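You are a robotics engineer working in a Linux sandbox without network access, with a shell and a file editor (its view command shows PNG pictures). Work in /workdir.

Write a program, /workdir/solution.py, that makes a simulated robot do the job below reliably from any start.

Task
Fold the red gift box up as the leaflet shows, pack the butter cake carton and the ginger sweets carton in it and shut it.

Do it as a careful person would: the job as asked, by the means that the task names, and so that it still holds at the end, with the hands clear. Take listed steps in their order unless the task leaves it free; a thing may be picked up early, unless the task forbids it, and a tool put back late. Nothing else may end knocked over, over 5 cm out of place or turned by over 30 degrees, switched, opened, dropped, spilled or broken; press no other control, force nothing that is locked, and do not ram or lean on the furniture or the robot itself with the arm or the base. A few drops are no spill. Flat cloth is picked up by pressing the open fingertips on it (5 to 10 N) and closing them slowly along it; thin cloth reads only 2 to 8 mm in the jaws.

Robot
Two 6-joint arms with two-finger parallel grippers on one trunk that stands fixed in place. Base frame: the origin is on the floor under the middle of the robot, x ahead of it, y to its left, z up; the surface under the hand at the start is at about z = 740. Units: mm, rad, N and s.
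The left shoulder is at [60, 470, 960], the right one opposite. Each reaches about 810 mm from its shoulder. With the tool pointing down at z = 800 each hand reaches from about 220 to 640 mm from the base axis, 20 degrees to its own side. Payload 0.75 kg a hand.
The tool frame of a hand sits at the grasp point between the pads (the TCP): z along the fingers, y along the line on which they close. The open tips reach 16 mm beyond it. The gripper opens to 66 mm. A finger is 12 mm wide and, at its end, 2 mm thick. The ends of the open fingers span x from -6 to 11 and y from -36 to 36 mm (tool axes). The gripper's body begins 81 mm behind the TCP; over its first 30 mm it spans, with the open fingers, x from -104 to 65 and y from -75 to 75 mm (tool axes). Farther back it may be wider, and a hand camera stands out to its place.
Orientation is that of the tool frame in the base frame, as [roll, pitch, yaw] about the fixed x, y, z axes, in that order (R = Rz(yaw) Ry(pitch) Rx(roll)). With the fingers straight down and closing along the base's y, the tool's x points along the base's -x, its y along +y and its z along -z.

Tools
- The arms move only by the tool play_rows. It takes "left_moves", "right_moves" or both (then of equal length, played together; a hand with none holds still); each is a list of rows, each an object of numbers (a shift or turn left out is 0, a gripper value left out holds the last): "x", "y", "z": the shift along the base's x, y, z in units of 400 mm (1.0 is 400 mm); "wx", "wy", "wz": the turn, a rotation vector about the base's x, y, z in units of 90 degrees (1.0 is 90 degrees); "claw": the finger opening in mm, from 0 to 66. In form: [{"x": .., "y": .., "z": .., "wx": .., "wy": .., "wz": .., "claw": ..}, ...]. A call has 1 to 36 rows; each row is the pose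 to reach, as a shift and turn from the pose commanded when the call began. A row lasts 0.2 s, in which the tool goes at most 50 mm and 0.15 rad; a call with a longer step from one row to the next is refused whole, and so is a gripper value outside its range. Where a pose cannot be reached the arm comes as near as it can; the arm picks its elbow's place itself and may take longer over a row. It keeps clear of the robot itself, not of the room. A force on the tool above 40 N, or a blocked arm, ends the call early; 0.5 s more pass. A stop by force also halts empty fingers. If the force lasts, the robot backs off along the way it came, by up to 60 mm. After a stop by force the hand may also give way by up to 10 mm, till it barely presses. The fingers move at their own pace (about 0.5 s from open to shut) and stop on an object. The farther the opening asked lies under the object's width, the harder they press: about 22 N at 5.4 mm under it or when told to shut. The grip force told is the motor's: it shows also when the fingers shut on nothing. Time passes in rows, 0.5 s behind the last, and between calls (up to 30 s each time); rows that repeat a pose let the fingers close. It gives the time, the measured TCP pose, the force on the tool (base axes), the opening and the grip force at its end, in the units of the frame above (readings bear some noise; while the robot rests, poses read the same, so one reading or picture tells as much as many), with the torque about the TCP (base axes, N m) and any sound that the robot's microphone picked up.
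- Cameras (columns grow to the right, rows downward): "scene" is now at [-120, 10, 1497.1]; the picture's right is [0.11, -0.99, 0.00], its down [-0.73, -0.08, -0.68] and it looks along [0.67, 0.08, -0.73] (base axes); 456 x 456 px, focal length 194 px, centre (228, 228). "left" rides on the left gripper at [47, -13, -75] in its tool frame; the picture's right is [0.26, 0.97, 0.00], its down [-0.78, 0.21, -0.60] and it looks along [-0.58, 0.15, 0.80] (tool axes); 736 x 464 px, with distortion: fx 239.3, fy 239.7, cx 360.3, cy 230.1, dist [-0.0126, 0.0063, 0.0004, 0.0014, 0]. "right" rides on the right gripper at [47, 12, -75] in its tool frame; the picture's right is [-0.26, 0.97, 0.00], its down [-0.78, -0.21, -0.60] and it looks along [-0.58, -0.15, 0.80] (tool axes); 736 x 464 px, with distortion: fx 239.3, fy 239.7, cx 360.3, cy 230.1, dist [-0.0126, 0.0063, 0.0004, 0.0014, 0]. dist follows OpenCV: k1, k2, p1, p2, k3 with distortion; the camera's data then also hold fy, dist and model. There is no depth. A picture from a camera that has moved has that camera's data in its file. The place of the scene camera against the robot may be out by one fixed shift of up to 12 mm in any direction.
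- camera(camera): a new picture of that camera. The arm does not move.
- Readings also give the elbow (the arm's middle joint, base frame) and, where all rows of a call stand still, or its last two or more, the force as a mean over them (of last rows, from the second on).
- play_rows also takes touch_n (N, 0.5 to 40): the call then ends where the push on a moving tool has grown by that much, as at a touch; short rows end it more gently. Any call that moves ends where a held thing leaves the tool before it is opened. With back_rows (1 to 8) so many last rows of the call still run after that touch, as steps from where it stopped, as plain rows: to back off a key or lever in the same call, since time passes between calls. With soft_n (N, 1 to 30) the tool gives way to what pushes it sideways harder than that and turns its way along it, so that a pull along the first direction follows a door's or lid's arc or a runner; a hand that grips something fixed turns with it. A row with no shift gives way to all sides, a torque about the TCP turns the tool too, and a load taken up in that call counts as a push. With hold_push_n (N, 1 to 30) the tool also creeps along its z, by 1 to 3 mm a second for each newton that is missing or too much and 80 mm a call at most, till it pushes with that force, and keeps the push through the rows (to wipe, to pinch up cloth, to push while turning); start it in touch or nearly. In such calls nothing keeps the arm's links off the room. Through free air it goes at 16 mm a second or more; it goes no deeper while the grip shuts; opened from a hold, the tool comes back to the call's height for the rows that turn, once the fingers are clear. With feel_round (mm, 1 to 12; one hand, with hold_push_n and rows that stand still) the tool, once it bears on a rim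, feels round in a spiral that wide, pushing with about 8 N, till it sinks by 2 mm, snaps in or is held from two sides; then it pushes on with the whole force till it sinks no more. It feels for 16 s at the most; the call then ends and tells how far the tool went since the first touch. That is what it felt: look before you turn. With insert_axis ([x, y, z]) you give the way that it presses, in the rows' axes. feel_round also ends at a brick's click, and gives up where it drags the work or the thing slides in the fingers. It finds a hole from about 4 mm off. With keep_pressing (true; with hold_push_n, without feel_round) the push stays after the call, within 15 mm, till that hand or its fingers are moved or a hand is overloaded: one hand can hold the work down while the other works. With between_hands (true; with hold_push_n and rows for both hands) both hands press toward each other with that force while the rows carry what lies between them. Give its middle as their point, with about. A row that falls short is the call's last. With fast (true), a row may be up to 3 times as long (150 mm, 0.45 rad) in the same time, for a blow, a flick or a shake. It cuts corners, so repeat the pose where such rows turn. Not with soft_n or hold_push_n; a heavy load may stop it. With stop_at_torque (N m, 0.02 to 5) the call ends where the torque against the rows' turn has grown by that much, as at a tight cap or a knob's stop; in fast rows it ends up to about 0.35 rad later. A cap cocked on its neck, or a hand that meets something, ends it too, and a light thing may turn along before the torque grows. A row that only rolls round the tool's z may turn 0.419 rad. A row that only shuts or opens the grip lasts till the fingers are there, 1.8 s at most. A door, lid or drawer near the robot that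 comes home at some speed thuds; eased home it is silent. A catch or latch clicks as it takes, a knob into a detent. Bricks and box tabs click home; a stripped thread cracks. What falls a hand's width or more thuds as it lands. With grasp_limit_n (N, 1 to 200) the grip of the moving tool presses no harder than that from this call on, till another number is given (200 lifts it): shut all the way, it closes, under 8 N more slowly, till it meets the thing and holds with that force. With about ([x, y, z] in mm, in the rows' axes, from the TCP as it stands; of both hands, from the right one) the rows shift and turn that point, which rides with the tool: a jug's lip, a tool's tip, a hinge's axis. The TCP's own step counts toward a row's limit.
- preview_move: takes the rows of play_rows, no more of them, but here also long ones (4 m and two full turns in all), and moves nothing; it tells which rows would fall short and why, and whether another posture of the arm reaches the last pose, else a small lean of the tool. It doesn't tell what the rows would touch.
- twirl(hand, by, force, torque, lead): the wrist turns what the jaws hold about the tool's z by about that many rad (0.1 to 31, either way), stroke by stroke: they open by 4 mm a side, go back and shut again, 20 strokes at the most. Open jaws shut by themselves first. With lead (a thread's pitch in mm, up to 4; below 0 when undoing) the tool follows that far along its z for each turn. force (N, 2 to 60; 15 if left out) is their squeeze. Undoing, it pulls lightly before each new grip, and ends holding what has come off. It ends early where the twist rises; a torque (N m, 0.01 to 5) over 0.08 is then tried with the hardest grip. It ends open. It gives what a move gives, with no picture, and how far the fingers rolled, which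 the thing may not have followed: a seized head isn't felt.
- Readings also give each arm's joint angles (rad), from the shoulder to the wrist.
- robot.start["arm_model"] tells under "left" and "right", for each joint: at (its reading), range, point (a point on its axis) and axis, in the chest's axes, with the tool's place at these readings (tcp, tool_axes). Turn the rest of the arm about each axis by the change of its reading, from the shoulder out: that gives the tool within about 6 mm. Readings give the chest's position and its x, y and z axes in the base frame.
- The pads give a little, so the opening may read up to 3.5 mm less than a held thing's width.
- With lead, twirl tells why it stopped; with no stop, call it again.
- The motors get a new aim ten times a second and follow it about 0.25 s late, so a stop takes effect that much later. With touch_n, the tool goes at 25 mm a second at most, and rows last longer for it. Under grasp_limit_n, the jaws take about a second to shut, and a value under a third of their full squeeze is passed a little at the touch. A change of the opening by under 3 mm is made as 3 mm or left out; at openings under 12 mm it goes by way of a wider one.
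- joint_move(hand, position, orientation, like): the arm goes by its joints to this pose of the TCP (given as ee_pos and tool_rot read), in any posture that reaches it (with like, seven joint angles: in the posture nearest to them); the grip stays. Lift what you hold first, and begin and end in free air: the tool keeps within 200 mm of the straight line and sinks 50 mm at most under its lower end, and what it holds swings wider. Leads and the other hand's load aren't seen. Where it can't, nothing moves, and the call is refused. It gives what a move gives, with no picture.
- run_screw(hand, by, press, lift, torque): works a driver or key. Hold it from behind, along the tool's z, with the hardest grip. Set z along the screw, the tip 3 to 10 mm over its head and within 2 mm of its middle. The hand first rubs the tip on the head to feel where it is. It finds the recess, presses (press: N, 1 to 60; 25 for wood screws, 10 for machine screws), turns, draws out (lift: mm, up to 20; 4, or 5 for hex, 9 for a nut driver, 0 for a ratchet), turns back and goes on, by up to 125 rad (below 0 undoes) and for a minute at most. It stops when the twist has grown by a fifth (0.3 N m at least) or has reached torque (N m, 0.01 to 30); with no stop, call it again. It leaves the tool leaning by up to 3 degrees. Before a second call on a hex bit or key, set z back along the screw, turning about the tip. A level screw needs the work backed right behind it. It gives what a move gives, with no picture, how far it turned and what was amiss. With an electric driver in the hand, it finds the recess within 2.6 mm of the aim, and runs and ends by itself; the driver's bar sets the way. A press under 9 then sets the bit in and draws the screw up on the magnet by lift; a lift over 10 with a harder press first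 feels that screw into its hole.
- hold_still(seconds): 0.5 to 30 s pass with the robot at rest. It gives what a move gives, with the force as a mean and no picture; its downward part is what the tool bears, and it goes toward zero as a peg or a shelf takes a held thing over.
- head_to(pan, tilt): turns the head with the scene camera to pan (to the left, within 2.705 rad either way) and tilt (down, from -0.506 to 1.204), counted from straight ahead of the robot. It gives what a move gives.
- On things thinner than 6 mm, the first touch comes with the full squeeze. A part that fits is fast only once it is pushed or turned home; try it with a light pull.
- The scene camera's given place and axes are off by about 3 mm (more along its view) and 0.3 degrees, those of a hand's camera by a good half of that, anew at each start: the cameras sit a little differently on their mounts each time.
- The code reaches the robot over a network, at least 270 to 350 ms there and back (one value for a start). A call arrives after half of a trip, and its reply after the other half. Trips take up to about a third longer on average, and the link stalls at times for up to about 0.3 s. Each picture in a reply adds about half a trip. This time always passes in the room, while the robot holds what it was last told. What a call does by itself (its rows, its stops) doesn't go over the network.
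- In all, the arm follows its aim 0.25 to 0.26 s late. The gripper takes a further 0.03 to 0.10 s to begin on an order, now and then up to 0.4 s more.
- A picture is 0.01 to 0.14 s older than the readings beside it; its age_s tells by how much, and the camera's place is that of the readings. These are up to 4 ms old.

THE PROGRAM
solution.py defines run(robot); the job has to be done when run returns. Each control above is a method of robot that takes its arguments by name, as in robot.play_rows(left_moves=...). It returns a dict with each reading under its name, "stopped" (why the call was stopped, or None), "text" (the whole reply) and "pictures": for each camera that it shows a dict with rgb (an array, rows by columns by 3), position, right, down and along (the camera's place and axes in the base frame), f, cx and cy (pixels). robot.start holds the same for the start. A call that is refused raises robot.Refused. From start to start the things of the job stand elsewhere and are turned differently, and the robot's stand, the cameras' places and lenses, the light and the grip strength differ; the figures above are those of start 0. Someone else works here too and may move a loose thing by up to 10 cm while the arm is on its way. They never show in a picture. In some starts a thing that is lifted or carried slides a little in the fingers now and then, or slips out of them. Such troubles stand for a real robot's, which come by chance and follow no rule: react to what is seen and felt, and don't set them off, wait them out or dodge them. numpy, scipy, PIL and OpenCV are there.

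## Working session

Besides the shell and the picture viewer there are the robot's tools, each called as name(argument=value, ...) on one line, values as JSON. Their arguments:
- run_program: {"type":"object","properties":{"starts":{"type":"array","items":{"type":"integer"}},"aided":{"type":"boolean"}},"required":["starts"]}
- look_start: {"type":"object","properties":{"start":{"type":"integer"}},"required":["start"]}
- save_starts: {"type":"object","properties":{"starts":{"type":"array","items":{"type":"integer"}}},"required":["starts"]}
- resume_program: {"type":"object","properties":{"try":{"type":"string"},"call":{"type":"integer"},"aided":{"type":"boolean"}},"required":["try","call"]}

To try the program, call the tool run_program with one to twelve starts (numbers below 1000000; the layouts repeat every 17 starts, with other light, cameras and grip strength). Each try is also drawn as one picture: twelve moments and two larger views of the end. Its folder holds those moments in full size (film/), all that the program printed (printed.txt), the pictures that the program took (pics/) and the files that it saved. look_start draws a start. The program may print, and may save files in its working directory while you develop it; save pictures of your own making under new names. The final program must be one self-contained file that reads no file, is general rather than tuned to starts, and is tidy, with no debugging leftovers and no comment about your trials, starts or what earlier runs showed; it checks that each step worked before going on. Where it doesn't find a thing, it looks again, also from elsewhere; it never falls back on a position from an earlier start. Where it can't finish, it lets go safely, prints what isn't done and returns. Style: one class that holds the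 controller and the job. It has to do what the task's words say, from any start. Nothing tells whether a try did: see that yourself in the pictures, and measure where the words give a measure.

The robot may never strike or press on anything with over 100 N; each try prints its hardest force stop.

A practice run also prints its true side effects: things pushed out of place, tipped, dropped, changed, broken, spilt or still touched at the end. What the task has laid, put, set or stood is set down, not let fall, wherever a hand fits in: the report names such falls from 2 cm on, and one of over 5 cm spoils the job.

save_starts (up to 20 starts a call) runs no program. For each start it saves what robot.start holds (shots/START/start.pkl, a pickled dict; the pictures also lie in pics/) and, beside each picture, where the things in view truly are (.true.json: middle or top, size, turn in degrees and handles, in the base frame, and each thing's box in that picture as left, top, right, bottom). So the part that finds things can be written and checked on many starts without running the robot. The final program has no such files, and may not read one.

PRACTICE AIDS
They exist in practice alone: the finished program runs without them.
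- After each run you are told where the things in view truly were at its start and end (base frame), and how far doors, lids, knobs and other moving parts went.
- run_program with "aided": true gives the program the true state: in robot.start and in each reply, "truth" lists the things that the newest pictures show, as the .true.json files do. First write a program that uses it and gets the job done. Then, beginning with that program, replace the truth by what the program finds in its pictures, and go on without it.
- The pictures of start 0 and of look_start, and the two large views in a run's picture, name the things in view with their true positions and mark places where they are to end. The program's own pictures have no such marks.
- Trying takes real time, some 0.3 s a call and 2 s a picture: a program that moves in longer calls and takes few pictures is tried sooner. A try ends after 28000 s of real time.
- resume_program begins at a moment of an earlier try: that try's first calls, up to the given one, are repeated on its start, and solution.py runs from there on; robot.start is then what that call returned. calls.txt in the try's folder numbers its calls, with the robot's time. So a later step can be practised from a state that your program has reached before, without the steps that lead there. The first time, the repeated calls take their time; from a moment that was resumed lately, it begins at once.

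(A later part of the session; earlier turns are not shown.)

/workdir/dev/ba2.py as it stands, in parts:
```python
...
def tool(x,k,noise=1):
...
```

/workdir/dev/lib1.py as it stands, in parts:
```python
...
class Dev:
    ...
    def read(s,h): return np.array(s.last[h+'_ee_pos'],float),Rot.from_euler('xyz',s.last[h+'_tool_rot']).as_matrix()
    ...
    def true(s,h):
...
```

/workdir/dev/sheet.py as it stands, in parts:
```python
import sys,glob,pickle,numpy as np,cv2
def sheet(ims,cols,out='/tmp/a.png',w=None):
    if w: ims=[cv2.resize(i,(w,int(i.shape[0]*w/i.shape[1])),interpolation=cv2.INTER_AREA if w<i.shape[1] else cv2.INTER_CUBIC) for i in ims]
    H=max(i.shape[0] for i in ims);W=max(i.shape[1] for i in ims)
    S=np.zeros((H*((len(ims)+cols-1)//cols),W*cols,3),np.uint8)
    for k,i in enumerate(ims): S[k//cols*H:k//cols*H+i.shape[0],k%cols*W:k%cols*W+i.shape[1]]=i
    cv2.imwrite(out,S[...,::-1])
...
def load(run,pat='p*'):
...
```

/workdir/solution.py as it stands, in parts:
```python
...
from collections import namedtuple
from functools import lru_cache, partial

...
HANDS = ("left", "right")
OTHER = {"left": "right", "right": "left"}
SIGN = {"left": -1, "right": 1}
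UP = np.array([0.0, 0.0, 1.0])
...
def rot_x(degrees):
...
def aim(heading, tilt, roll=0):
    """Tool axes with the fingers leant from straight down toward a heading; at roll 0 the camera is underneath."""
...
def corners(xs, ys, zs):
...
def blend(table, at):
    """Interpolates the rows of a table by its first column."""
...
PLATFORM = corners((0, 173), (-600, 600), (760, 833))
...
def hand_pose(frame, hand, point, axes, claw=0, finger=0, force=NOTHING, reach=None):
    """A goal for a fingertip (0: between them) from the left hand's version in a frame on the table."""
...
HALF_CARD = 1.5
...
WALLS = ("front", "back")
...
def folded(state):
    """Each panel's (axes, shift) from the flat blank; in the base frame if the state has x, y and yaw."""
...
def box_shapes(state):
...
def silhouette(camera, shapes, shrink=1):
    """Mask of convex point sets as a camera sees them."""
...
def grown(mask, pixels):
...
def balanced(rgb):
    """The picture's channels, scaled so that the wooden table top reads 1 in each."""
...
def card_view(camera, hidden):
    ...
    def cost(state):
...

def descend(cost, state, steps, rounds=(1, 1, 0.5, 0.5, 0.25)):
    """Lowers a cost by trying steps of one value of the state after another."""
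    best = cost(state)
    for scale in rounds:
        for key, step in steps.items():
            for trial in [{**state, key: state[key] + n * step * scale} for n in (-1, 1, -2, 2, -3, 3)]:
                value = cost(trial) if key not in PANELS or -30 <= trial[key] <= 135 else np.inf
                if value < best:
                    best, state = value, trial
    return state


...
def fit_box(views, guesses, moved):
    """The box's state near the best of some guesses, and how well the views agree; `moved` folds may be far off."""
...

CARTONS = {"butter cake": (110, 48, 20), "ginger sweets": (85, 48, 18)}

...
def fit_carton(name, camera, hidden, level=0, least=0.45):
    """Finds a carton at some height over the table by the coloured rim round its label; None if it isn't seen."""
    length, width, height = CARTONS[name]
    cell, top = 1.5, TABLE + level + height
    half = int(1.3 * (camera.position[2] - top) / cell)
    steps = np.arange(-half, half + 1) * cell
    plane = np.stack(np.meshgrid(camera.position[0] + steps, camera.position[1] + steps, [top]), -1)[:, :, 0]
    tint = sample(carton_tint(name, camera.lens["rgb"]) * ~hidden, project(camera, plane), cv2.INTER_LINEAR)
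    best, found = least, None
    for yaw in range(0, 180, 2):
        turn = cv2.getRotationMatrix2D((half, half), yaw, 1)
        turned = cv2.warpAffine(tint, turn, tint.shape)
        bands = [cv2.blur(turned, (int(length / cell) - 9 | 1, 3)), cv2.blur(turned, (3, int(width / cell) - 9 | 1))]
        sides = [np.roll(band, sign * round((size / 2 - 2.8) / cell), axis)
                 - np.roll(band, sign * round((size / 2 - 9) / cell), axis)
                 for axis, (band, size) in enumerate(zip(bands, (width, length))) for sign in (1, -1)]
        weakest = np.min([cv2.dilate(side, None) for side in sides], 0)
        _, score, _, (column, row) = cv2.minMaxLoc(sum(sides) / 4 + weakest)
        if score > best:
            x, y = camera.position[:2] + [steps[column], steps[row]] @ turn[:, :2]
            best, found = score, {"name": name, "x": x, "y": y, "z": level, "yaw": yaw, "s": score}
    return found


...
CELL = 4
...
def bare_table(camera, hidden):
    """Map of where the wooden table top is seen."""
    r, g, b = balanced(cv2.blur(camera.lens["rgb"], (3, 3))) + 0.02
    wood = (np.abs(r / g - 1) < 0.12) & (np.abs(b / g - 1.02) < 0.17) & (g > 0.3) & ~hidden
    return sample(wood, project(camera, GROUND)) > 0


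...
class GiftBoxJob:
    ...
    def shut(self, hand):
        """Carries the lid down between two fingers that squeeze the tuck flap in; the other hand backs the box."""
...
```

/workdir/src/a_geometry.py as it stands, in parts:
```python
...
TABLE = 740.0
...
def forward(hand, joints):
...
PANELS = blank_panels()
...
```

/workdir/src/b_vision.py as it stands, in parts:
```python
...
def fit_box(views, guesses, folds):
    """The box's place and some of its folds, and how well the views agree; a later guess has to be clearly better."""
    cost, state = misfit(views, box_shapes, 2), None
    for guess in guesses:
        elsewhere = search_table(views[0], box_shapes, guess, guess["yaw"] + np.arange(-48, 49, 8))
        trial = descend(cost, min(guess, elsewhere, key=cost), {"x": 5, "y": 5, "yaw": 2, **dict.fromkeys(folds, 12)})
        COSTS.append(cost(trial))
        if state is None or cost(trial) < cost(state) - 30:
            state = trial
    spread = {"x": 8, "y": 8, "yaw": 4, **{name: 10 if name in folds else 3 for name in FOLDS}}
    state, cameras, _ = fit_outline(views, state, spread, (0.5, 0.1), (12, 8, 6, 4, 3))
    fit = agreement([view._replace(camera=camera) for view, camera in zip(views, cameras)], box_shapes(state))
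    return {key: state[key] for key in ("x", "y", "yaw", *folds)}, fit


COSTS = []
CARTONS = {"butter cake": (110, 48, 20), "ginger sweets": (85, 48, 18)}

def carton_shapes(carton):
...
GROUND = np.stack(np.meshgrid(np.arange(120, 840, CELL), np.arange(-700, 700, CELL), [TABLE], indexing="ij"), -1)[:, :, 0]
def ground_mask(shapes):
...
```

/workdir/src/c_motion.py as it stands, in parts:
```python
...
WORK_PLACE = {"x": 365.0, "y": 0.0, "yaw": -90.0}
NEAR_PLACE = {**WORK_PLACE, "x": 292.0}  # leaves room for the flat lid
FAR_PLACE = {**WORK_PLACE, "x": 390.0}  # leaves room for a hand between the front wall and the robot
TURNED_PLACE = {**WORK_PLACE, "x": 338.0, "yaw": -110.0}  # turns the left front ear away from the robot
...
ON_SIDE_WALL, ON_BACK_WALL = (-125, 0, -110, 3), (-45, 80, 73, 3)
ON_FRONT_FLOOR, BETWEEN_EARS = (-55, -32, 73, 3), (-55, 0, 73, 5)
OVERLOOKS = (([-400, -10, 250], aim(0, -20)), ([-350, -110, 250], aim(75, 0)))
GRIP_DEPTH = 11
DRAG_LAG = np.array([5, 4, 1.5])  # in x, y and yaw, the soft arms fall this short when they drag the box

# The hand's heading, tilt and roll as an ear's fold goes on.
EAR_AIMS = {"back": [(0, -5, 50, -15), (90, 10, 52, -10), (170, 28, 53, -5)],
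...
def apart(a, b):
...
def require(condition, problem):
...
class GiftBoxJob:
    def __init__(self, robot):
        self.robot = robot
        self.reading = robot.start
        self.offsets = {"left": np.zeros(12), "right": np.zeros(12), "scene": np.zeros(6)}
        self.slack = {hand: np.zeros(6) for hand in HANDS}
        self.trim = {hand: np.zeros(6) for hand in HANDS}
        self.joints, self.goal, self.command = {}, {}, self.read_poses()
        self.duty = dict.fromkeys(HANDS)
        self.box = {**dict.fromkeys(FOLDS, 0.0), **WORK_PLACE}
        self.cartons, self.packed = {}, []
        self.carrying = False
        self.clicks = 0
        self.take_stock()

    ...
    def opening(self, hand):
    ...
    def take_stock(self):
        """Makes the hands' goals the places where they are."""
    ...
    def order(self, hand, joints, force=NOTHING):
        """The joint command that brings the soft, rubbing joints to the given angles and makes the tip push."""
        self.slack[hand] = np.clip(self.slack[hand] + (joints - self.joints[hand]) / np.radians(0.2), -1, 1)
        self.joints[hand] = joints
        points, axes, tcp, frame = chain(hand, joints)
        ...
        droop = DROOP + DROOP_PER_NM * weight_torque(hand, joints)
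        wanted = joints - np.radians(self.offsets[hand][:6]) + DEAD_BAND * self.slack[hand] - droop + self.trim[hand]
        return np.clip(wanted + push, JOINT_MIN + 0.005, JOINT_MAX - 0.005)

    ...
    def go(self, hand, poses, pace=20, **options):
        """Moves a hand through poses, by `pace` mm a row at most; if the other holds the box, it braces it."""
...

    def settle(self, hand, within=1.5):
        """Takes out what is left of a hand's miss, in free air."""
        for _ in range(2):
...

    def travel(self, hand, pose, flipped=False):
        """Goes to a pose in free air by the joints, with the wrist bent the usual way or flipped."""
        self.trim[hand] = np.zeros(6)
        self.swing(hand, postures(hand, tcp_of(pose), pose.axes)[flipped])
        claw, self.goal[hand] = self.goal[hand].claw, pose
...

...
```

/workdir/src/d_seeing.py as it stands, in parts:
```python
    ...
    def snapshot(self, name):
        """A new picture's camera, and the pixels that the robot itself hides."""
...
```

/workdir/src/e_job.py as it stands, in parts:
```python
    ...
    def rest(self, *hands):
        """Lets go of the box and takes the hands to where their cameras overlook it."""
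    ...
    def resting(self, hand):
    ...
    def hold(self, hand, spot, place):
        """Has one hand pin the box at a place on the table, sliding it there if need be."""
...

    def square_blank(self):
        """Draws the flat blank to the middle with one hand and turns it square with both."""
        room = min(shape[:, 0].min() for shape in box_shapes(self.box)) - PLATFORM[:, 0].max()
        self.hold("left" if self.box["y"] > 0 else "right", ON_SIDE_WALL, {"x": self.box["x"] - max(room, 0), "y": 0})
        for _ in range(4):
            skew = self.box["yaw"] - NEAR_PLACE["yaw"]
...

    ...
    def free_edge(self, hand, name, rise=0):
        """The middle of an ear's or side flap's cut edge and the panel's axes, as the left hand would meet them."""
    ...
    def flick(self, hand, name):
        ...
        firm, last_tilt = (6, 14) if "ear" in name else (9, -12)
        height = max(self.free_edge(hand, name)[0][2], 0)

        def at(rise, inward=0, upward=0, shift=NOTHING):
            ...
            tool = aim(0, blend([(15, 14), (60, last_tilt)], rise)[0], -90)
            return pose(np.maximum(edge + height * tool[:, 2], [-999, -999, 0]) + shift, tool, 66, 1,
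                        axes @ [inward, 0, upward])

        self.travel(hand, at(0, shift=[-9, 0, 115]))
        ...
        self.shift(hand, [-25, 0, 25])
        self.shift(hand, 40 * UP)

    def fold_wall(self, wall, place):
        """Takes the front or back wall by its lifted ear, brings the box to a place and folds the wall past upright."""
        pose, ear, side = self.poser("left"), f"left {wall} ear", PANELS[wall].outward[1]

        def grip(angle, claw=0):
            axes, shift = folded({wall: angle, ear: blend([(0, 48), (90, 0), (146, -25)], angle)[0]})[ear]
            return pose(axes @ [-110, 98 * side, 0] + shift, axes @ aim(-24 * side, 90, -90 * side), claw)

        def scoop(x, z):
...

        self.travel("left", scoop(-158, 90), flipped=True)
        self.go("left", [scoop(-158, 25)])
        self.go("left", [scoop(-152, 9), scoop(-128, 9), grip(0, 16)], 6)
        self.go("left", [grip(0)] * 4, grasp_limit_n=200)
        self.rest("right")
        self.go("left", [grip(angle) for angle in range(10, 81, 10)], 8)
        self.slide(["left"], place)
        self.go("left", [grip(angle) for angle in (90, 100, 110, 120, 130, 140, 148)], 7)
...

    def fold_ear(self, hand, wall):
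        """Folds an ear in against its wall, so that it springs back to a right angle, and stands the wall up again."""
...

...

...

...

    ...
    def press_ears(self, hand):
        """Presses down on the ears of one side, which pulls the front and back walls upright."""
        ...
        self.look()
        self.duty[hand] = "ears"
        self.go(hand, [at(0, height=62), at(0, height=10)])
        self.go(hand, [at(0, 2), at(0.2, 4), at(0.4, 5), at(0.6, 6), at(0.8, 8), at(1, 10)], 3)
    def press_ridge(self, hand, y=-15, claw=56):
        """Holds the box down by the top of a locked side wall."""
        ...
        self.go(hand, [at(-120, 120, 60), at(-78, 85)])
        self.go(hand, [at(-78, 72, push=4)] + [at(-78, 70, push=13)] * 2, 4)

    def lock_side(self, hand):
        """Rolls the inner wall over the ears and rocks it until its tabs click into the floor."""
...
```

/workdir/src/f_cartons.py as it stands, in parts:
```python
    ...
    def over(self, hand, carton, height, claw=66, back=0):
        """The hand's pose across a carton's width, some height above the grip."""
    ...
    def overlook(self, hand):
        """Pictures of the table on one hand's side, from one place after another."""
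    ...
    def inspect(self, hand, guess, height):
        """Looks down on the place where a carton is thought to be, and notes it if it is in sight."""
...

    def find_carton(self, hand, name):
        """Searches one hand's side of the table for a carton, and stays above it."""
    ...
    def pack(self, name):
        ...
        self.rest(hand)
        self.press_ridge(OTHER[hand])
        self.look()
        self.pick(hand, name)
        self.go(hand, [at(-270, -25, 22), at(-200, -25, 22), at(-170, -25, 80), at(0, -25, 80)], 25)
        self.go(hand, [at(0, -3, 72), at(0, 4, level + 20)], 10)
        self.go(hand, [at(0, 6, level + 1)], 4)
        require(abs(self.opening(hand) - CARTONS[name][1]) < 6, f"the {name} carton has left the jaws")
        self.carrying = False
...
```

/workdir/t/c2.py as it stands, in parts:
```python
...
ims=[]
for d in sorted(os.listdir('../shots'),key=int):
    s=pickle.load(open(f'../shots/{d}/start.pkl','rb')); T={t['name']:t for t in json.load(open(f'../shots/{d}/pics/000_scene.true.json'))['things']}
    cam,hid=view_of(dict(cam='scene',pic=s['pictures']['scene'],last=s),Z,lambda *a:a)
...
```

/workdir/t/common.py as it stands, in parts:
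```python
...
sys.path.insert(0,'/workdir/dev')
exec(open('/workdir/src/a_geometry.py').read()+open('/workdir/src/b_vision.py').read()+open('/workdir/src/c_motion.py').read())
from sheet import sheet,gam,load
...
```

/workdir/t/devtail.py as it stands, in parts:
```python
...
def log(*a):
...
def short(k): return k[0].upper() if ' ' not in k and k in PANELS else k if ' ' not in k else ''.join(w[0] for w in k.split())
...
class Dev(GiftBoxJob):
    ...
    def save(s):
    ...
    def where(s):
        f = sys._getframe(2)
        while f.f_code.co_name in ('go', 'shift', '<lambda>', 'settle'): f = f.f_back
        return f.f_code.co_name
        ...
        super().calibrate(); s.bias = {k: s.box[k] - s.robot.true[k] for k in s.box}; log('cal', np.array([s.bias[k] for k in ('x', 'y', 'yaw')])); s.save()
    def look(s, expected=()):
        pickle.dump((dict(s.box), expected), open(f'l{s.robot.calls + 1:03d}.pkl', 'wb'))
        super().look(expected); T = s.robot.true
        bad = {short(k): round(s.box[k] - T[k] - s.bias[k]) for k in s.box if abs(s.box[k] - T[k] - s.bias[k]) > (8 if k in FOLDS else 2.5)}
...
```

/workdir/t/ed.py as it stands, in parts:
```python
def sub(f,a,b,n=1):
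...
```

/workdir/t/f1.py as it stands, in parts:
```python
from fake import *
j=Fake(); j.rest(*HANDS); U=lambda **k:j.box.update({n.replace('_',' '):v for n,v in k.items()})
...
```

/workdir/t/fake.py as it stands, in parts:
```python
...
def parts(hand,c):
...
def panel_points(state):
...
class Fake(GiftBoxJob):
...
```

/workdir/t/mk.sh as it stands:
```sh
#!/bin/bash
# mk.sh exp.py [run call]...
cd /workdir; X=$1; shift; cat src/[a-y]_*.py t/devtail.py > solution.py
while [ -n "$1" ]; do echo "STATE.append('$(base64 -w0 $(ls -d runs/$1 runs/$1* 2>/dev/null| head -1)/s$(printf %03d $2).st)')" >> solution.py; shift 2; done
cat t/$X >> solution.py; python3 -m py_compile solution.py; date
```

```bash
cd /workdir/t; cat > f7.py <<'E'
from fake import *
M=np.zeros(GROUND.shape[:2],bool); Bm=M.copy()
class F2(Fake):
    def flush(s,*a): pass
    def check(s,h,q):
        global M,Bm
        p,R=forward(h,q); c=s.claw if s.claw is not None else s.goal[h].claw
        for E,x in parts(h,int(round(c/6)*6)):
            w=x@R.T+p; w=w[w[:,2]<TABLE+28]
            if len(w): M|=ground_mask([w])
        if s.key!=tuple(s.box.values()):
            s.key=tuple(s.box.values()); P,N=panel_points(s.box); N=np.array(N)
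            for n in PANELS:
                w=P[(N==n)&(P[:,2]<TABLE+25)]
                if len(w): Bm|=ground_mask([w])
src=open('f1.py').read().replace('from fake import *','').replace('Fake()','F2()'); exec(src)
im=np.dstack([M*255,Bm*120,0*M]).astype(np.uint8); im=cv2.resize(im,None,fx=4,fy=4,interpolation=0)
import json,os
for d in sorted(os.listdir('../shots'),key=int):
    T={t['name']:t for t in json.load(open(f'../shots/{d}/pics/000_scene.true.json'))['things']}
    for k in CARTONS:
        t=T[k+' carton']; s=carton_shapes(dict(name=k,x=t['centre'][0],y=t['centre'][1],z=0,yaw=t['yaw']))[0]
        cv2.polylines(im,[cv2.convexHull((s[:,1::-1]-GROUND[0,0,1::-1]).astype(np.int32))],True,(255,255,255))
for x in range(200,600,50): im[x-120,:,2]=200
for y in range(-600,601,50): im[:,y+700,2]=200 if y%100 else 255
cv2.imwrite('/tmp/a.png',im[:520,150:-150][::-1,::-1,::-1])
for i in range(10,115,5):
    y=GROUND[i,(M|Bm)[i:i+5].any(0),1]; print(int(GROUND[i,0,0]),(y.min(),y.max()) if len(y) else '',end='; ')
E
python3 f7.py 2>&1 | sed 's/np.float64//g' | tail -3
```

```text
867.399999999999
160 ((-88.0), (92.0)); 180 ((-140.0), (140.0)); 200 ((-140.0), (140.0)); 220 ((-200.0), (156.0)); 240 ((-224.0), (224.0)); 260 ((-224.0), (224.0)); 280 ((-224.0), (256.0)); 300 ((-224.0), (284.0)); 320 ((-276.0), (280.0)); 340 ((-276.0), (276.0)); 360 ((-272.0), (272.0)); 380 ((-248.0), (252.0)); 400 ((-232.0), (252.0)); 420 ((-240.0), (240.0)); 440 ((-256.0), (260.0)); 460 ((-272.0), (272.0)); 480 ((-276.0), (276.0)); 500 ((-248.0), (248.0)); 520 ((-244.0), (244.0)); 540 ((-160.0), (136.0)); 560 ((-164.0), (136.0)); 
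```

View /tmp/a.png

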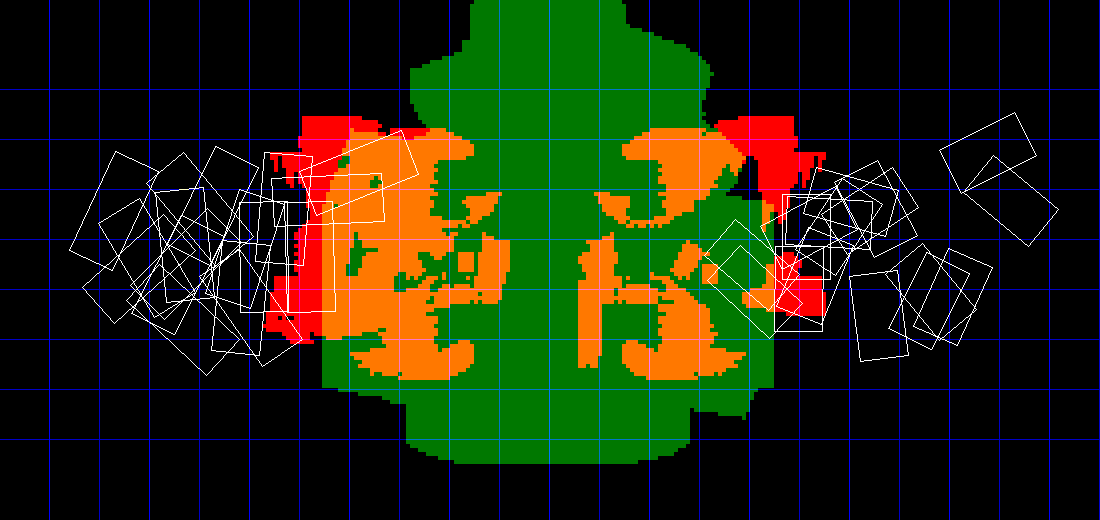

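```bash
cd /workdir/t; python3 - <<'E'
from ed import sub
sub('b',"        COSTS.append(cost(trial))\n","")
sub('b',"COSTS = []\n","")
sub('b',"cost(state) - 30:","cost(state) - 45:")
sub('b',"rounds=(1, 1, 0.5, 0.5, 0.25)):",")§:"); sub('b',"steps, )§:","steps):"); sub('b',"for scale in rounds:","for scale in (1, 1, 0.5, 0.5, 0.25, 0.25):")
sub('b',', "s": score}','}')
sub('b','''    r, g, b = balanced(cv2.blur(camera.lens["rgb"], (3, 3))) + 0.02
    wood = (np.abs(r / g - 1) < 0.12) & (np.abs(b / g - 1.02) < 0.17) & (g > 0.3) & ~hidden
''','''    r, g, b = balanced(cv2.blur(camera.lens["rgb"], (5, 5))) + 0.05
    wood = (np.abs(r / g - 1.03) < 0.15) & (np.abs(b / g - 0.94) < 0.24) & (g > 0.3) & ~hidden
''')
sub('c','''GRIP_DEPTH = 11
''','''HAND_ROOM = corners((150, 530), (-288, 288), [TABLE])  # here the hands pass low over the table
GRIP_DEPTH = 11
''')
sub('c','''        self.cartons, self.packed = {}, []
        self.carrying = False
''','''        self.loose, self.expected = WALLS, {}
        self.cartons, self.packed = {}, []
        self.carrying = None
''')
f='/workdir/src/c_motion.py'; s=open(f).read()
a=s.index('    def settle'); b=s.index('    def travel'); s=s[:a]+s[b:]
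s=s.replace('        self.trim = {hand: np.zeros(6) for hand in HANDS}\n','').replace(' + self.trim[hand]','').replace('        self.trim[hand] = np.zeros(6)\n','')
open(f,'w').write(s)
f='/workdir/src/d_seeing.py'; s=open(f).read()
s=s[:s.index('    def look')]+'''    def box_view(self, name):
        camera, hidden = self.snapshot(name)
        for carton in self.packed:
            hidden |= grown(silhouette(camera, carton_shapes({**self.cartons[carton], **self.box})), 2)
        return card_view(camera, hidden)

    def look(self):
        """Updates the box's place and the folds that may have moved, from the head's and the resting hands' cameras."""
        views = [self.box_view(name) for name in ("scene", *filter(self.resting, HANDS))]
        guesses = [{**self.box, **self.expected}, self.box] if self.expected else [self.box]
        state, fit = fit_box(views, guesses, [*self.expected, *self.loose])
        require(fit > 0.8, "the box is not to be made out")
        self.box.update(state)
        self.expected = {}
'''
open(f,'w').write(s)

sub('e','''        room = min(shape[:, 0].min() for shape in box_shapes(self.box)) - PLATFORM[:, 0].max()
        self.hold("left" if self.box["y"] > 0 else "right", ON_SIDE_WALL, {"x": self.box["x"] - max(room, 0), "y": 0})
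''','''        self.hold("left" if self.box["y"] > 0 else "right", ON_SIDE_WALL, self.middle_place())
''')
sub('e','''    def square_blank(self):''','''    def middle_place(self):
        """The place in front of the robot, as near as the flat blank can come without being turned."""
        room = min(shape[:, 0].min() for shape in box_shapes(self.box)) - PLATFORM[:, 0].max()
        return {"x": self.box["x"] - max(room, 0), "y": 0}

    def square_blank(self):''')
sub('e','''            self.look()
        self.rest(*HANDS)

''','''            self.look()
        self.rest(*HANDS)
        self.look()
        require(abs(self.box["yaw"] - NEAR_PLACE["yaw"]) < 5, "the blank lies askew")

''')
sub('e','''        height = max(self.free_edge(hand, name)[0][2], 0)
''','''        overlap = np.clip(self.free_edge(hand, name)[0][2] - 1, 0, 8)
''')
sub('e','''            return pose(np.maximum(edge + height * tool[:, 2], [-999, -999, 0]) + shift, tool, 66, 1,
                        axes @ [inward, 0, upward])
''','''            return pose(edge + overlap * tool[:, 2] - min(edge[2], 0) * UP + shift, tool, 66, 1, axes @ [inward, 0, upward])
''')
sub('e','''        self.shift(hand, 40 * UP)

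''','''        self.shift(hand, 40 * UP)

''')
sub('e','''        def grip(angle, claw=0):
            axes, shift = folded({wall: angle, ear: blend([(0, 48), (90, 0), (146, -25)], angle)[0]})[ear]
            return pose(axes @ [-110, 98 * side, 0] + shift,''','''        def grip(angle, claw=0, x=-110):
            axes, shift = folded({wall: angle, ear: blend([(0, 48), (90, 0), (146, -25)], angle)[0]})[ear]
            return pose(axes @ [x, 98 * side, 0] + shift,''')
sub('e','''        self.travel("left", scoop(-158, 90), flipped=True)
        self.go("left", [scoop(-158, 25)])
        self.go("left", [scoop(-152, 9), scoop(-128, 9), grip(0, 16)], 6)
        self.go("left", [grip(0)] * 4, grasp_limit_n=200)
        self.rest("right")
        self.go("left", [grip(angle) for angle in range(10, 81, 10)], 8)
''','''        start = self.box[wall] if self.box[wall] > 15 else 0
        if start:
            self.travel("left", grip(start, 60, -175), flipped=True)
            self.go("left", [grip(start, 60, -135), grip(start, 16)], 6)
        else:
            self.travel("left", scoop(-158, 90), flipped=True)
            self.go("left", [scoop(-158, 25)])
            self.go("left", [scoop(-152, 9), scoop(-128, 9), grip(0, 16)], 6)
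        self.go("left", [grip(start)] * 4, grasp_limit_n=200)
        self.rest("right")
        self.go("left", [grip(angle) for angle in np.linspace(start, 80, 9)[1:]], 8)
''')
sub('e','''        self.duty[hand] = "ears"
''','''        self.duty[hand], self.expected = "ears", dict.fromkeys(WALLS, 88)
''')
f='/workdir/src/f_cartons.py'; s=open(f).read()
s=s[:s.index('    def find_carton')]+'''    def find_carton(self, name):
        """Searches the table for a carton, first where it was seen last; gives the hand that is then above it."""
        likely = self.cartons[name]["y"] if name in self.cartons else -sum(c["y"] for c in self.cartons.values())
        hands = HANDS if likely >= 0 else HANDS[::-1]
        self.rest(hands[0])
        if name in self.cartons and self.inspect(hands[0], self.cartons[name], 130):
            return hands[0]
        for hand in hands:
            self.rest(hand)
            for picture in self.overlook(hand):
                guess = fit_carton(name, *picture, least=0.2)
                near = guess and 230 < guess["x"] < 600 and 110 < -SIGN[hand] * guess["y"] < 570
                if near and self.inspect(hand, guess, 130):
                    return hand
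            self.rest(hand)
        raise RuntimeError(f"the {name} carton is not in sight")

    def holds_carton(self, hand):
        return abs(self.opening(hand) - CARTON_WIDTH) < 5

    def pick(self, hand, name):
        """Comes down on a carton, looking at it again on the way, and lifts it in a gentle grip."""
        carton = self.inspect(hand, self.cartons[name], 40)
        require(carton, f"the {name} carton has been moved")
        self.go(hand, [self.over(hand, carton, 40), self.over(hand, carton, 22)])
        self.go(hand, [self.over(hand, carton, 0)], 8)
        self.go(hand, [self.over(hand, carton, 0, 0)] * 6, grasp_limit_n=6)
        require(self.holds_carton(hand), f"the {name} carton is not in the jaws")
        self.carrying = hand, carton
        self.go(hand, [self.over(hand, carton, 18, 0)], 10)

    def put_down(self, hand, place):
        """Sets the carton in the hand down on the table."""
        self.go(hand, [self.over(hand, place, 18, 0)])
        self.go(hand, [self.over(hand, place, 0, 0)], 5)
        self.carrying, self.cartons[place["name"]] = None, place
        self.go(hand, [self.over(hand, place, 0)] * 4 + [self.over(hand, place, 60)])

    def make_room(self, name):
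        """Finds a carton and, if the blank or the hands would run into it, moves it to the nearest free place."""
        hand = self.find_carton(name)
        stages = [box_shapes({**self.box, **place}) for place in ({}, self.middle_place(), NEAR_PLACE)]
        swept = [np.vstack(pair) for before, after in zip(stages, stages[1:]) for pair in zip(before, after)]
        needed = grown(ground_mask(swept), 5) | ground_mask([HAND_ROOM])
        carton = self.cartons[name]
        covered = ground_mask(carton_shapes(carton))
        if needed[covered].any():
            bare = np.any([bare_table(*picture) for picture in self.overlook(hand)], 0) | grown(covered, 8)
            size = np.array(CARTONS[name][1::-1]) // CELL
            fits = ((cv2.blur(np.float32(bare), tuple(size + 10)) > 0.97) & (np.abs(GROUND[..., 0] - 385) < 60)
                    & (cv2.blur(np.float32(needed), tuple(size + 5)) < 0.001))
            require(fits.any(), f"there is no free place for the {name} carton")
            places = [{**carton, "x": x, "y": y, "yaw": 0} for x, y, _ in GROUND[fits]]
            self.inspect(hand, carton, 130)
            self.pick(hand, name)
            self.put_down(hand, min(places, key=partial(apart, carton)))
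            parked = self.inspect(hand, self.cartons[name], 130)
            require(parked and needed[ground_mask(carton_shapes(parked))].mean() < 0.1, f"the {name} carton is in the way")
        self.rest(hand)

    def pack(self, name):
        """Lays a carton in the middle of the box, on any that is already there, while the other hand holds the box."""
        hand = "left" if self.cartons[name]["y"] > 0 else "right"
        level = 2 * HALF_CARD + sum(CARTONS[other][2] for other in self.packed)

        def at(x, y, height, claw=0):
            return hand_pose(self.box, hand, [x, y, height + CARTONS[name][2] - GRIP_DEPTH], rot_x(7) @ aim(0, 0), claw)

        def look_inside():
            self.go(hand, [at(-50, -25, 95, 66)], 30)
            inside = fit_carton(name, *self.snapshot(hand), level, least=0.3)
            self.go(hand, [at(-200, -25, 120, 66)], 30)
            self.rest(hand)
            if inside and apart(inside, self.box) < 50:
                self.cartons[name] = inside
                self.packed.append(name)
            return name in self.packed

        self.rest(hand)
        self.press_ridge(OTHER[hand])
        if self.attempt:
            self.travel(hand, at(-200, -25, 120, 66))
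            if look_inside():
                return
        require(self.find_carton(name) == hand and self.duty[OTHER[hand]], f"the {name} carton has been moved")
        self.pick(hand, name)
        self.go(hand, [at(-270, -25, 20), at(-200, -25, 20), at(-170, -25, 80), at(0, -25, 80)], 25)
        self.go(hand, [at(0, -3, 72), at(0, 4, level + 20)], 10)
        self.go(hand, [at(0, 6, level + 1)], 4)
        self.carrying = None
        self.go(hand, [at(0, 6, level + 1, 54)] * 3)
        self.go(hand, [at(0, 2, level + 30, 54), at(0, -3, 72, 40), at(0, -25, 85, 40)], 12)
        require(look_inside(), f"the {name} carton is not in the box")
'''
open(f,'w').write(s)
sub('b','CARTONS = {"butter cake": (110, 48, 20), "ginger sweets": (85, 48, 18)}','CARTON_WIDTH = 48\nCARTONS = {"butter cake": (110, CARTON_WIDTH, 20), "ginger sweets": (85, CARTON_WIDTH, 18)}')
sub('e','''[at(-78, 70, push=13)] * 2, 4)
''','''[at(-78, 70, push=13)] * 2, 4)
        self.look()
''')
sub('c','''        self.clicks = 0
''','''        self.clicks = self.finished = self.attempt = 0
''')
E
cat > ../src/h_steps.py <<'E'

    # ------------------------------------------------------------ the steps

    def fold(self, hand, expected, action, *arguments):
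        """Has a hand carry out an action that is to bring some folds to given angles, and looks at the result."""
        self.rest(hand)
        self.expected = expected
        action(hand, *arguments)
        self.rest(hand)
        self.look()

    def lift_edge(self, hand, name):
        for _ in range(3):
            if self.free_edge(hand, name)[0][2] < 13:
                self.fold(hand, {name: 25}, self.flick, name)
        require(self.free_edge(hand, name)[0][2] >= 13, f"the {name} panel lies flat")

    def stand_wall(self, wall):
        if self.box[wall] > 55:
            return
        if wall == "back":
            self.hold("right", ON_BACK_WALL, NEAR_PLACE)
        else:
            unturned = np.clip(self.box["yaw"] - TURNED_PLACE["yaw"], 0, 20)
            self.hold("right", ON_FRONT_FLOOR, {**FAR_PLACE, "x": FAR_PLACE["x"] + 3.2 * unturned})
        self.lift_edge("left", f"left {wall} ear")
        self.fold("left", {wall: 72, f"left {wall} ear": 4}, self.fold_wall, wall)
        require(self.box[wall] > 55, f"the {wall} wall has fallen back")

    def turn_ear_in(self, hand, wall):
        ear = f"{hand} {wall} ear"
        self.hold(OTHER[hand], BETWEEN_EARS, FAR_PLACE if wall == "front" else WORK_PLACE)
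        self.fold(hand, {ear: 88, wall: 72}, self.fold_ear, wall)
        require(self.box[ear] > 70, f"the {ear} has sprung back")
        self.box[ear] = 87

    def stand_side(self, hand):
        outer, inner = f"{hand} outer", f"{hand} inner"
        self.hold(OTHER[hand], BETWEEN_EARS, WORK_PLACE)
        self.lift_edge(hand, inner)
        self.fold(hand, {outer: 42, inner: 26}, self.raise_side)
        require(self.box[outer] > 30, f"the {outer} wall has fallen back")

    def roll_side_in(self, hand):
        other, clicks = OTHER[hand], self.clicks
        locked = {f"{hand} {part}": 90 for part in ("outer", "top", "inner")}
        self.rest(*HANDS)
        if self.loose:
            self.press_ears(other)
            require(min(self.box[wall] for wall in WALLS) > 80, "the front and back walls lean out")
        else:
            self.press_ridge(other)
        self.fold(hand, locked, self.lock_side)
        rolled = sum(self.box[name] for name in locked)
        require(self.box[f"{hand} outer"] > 78 and (self.clicks > clicks or rolled > 250), f"the {hand} wall is not locked")
        self.box.update(locked, **dict.fromkeys([*WALLS, f"{hand} front ear", f"{hand} back ear"], 90))
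        self.loose = ()

    def crease_tuck(self):
        self.press_ridge("left")
        self.fold("right", {"tuck": 60, "lid": 0}, self.fold_tuck)
        require(self.box["tuck"] > 42, "the tuck flap has sprung back")

    def crease_wing(self, hand):
        wing = f"{hand} wing"
        self.rest(hand)
        self.press_ridge(OTHER[hand], *(CLEAR_OF_WING if hand == "left" else ()))
        self.fold(hand, {wing: 92}, self.fold_wing)
        require(self.box[wing] > 75, f"the {wing} has sprung back")
        self.box[wing] = 92

    def close_lid(self):
        if self.box["lid"] < 80:
            self.press_ridge("right", *CLEAR_OF_WING)
            self.expected = {"lid": 90, "tuck": 90}
            self.shut("left")
            self.rest(*HANDS)
            self.look()
        require(self.box["lid"] > 80, "the lid stands open")

    def steps(self):
        """The job in the leaflet's order: what each step is for, and the step."""
        yield "measure the hands against the flat box", self.calibrate
        for name in CARTONS:
            yield f"get the {name} carton out of the way", partial(self.make_room, name)
        yield "lay the flat box square", self.square_blank
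        for wall in ("back", "front"):
            yield f"fold the {wall} wall up", partial(self.stand_wall, wall)
        for hand, wall in (("left", "front"), ("left", "back"), ("right", "back"), ("right", "front")):
            yield f"fold the {hand} {wall} ear in", partial(self.turn_ear_in, hand, wall)
        for hand in ("right", "left"):
            yield f"fold the {hand} outer wall up", partial(self.stand_side, hand)
        for hand in HANDS:
            yield f"lock the {hand} inner wall", partial(self.roll_side_in, hand)
        for name in CARTONS:
            yield f"pack the {name} carton", partial(self.pack, name)
        yield "fold the tuck flap", self.crease_tuck
        for hand in ("right", "left"):
            yield f"fold the {hand} wing", partial(self.crease_wing, hand)
        yield "shut the lid", self.close_lid

    def let_go(self):
        """Sets down a carton that is still held, draws the hands back along their fingers and takes them away."""
        away = sorted((hand for hand in HANDS if not self.resting(hand)), key=lambda hand: bool(self.duty[hand]))
        (carrier, place), self.carrying = self.carrying or (None, None), None
        self.duty = dict.fromkeys(HANDS)
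        self.take_stock()
        for hand in away:
            goal = self.goal[hand]
            if hand == carrier and self.holds_carton(hand):
                lifted = goal._replace(point=np.r_[goal.point[:2], TABLE + 95], claw=0)
                self.go(hand, [goal._replace(claw=0), lifted, self.over(hand, place, 85, 0)])
                self.put_down(hand, place)
            else:
                opened = goal._replace(claw=min(goal.claw + 10, 66))
                self.go(hand, [opened] * 2 + [opened._replace(point=goal.point - 80 * goal.axes[:, 2] + 15 * UP)], 10)
            self.rest(hand)
        self.rest(*HANDS)

    def run(self):
        steps = list(self.steps())
        while self.finished < len(steps) and self.attempt < ATTEMPTS:
            purpose, step = steps[self.finished]
            try:
                if self.attempt:
                    self.let_go()
                if self.attempt and self.finished:
                    self.look()
                step()
                self.finished, self.attempt = self.finished + 1, 0
            except (RuntimeError, self.robot.Refused) as problem:
                print(f"Could not {purpose}: {problem}")
                self.attempt += 1
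        if self.finished == len(steps):
            print("The box is folded, packed and shut.")
            return
        print("Not done:", "; ".join(purpose for purpose, _ in steps[self.finished:]))
        with suppress(RuntimeError, self.robot.Refused):
            self.let_go()
E
cat > ../src/z_run.py <<'E'


def run(robot):
    GiftBoxJob(robot).run()
E
python3 - <<'E'
from ed import sub
sub('a','from functools','from contextlib import suppress\nfrom functools')
sub('c','GRIP_DEPTH = 11\n','GRIP_DEPTH = 11\nATTEMPTS = 6\nCLEAR_OF_WING = (-35, 30)  # a hand on a side wall leaves room for the folded wing: its y and opening\n')
f='/workdir/src/e_job.py'; s=open(f).read(); a=s.index('    def fold_wall'); b=s.index('    def fold_ear')
t=s[a:b].replace('wall, place):','hand, wall):').replace('["left"], place','[hand], TURNED_PLACE if wall == "back" else FAR_PLACE').replace('"left"','hand').replace('"right"','OTHER[hand]').replace('brings the box to a place','draws the box to its next place')
open(f,'w').write(s[:a]+t+s[b:])
f='/workdir/t/devtail.py'
sub(f,'''    def look(s, expected=()):
        pickle.dump((dict(s.box), expected),''','''    def steps(s):
        def wrap(p, f):
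            r = s.robot
            if s.UNTIL and s.UNTIL in p: raise SystemExit
            try: f(); w = '=='
            except Exception as e: w = '== FAIL ' + repr(e)[:150] + ' @' + '/'.join(x.name for x in traceback.extract_tb(e.__traceback__)[1:5]); raise
            finally: log(r.calls, w, p, round(s.reading['time']), ' '.join(f'{short(k)}={v:.0f}' for k, v in r.true.items() if abs(v) > 2 and abs(v - 90) > 2.5), *[f"{t['centre']},{t['yaw']},{t['tilt']}".replace('.0', '').replace(' ', '') for n, t in r.things.items() if n[:6] in p]); s.save()
        for p, f in super().steps(): yield p, partial(wrap, p, f)
    UNTIL = None
    def look(s):
        pickle.dump((dict(s.box), s.expected),''')
sub(f,'super().look(expected);','super().look();')
sub(f,"'<lambda>', 'settle')","'<lambda>', 'fold')")
E
cat > x4.py <<'E'
def run(robot):
    try: Dev(robot).run()
    except SystemExit: pass
E
./mk.sh x4.py; python3 -m pyflakes ../solution.py 2>&1 | cut -c1-150 | head; df -h /workdir | tail -1; du -sh ../runs/071_start0
```

```text
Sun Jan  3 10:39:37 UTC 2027
python3.13: No module named pyflakes
/dev/vda        252G  3.9G   78G   5% /
135M	../runs/071_start0
```

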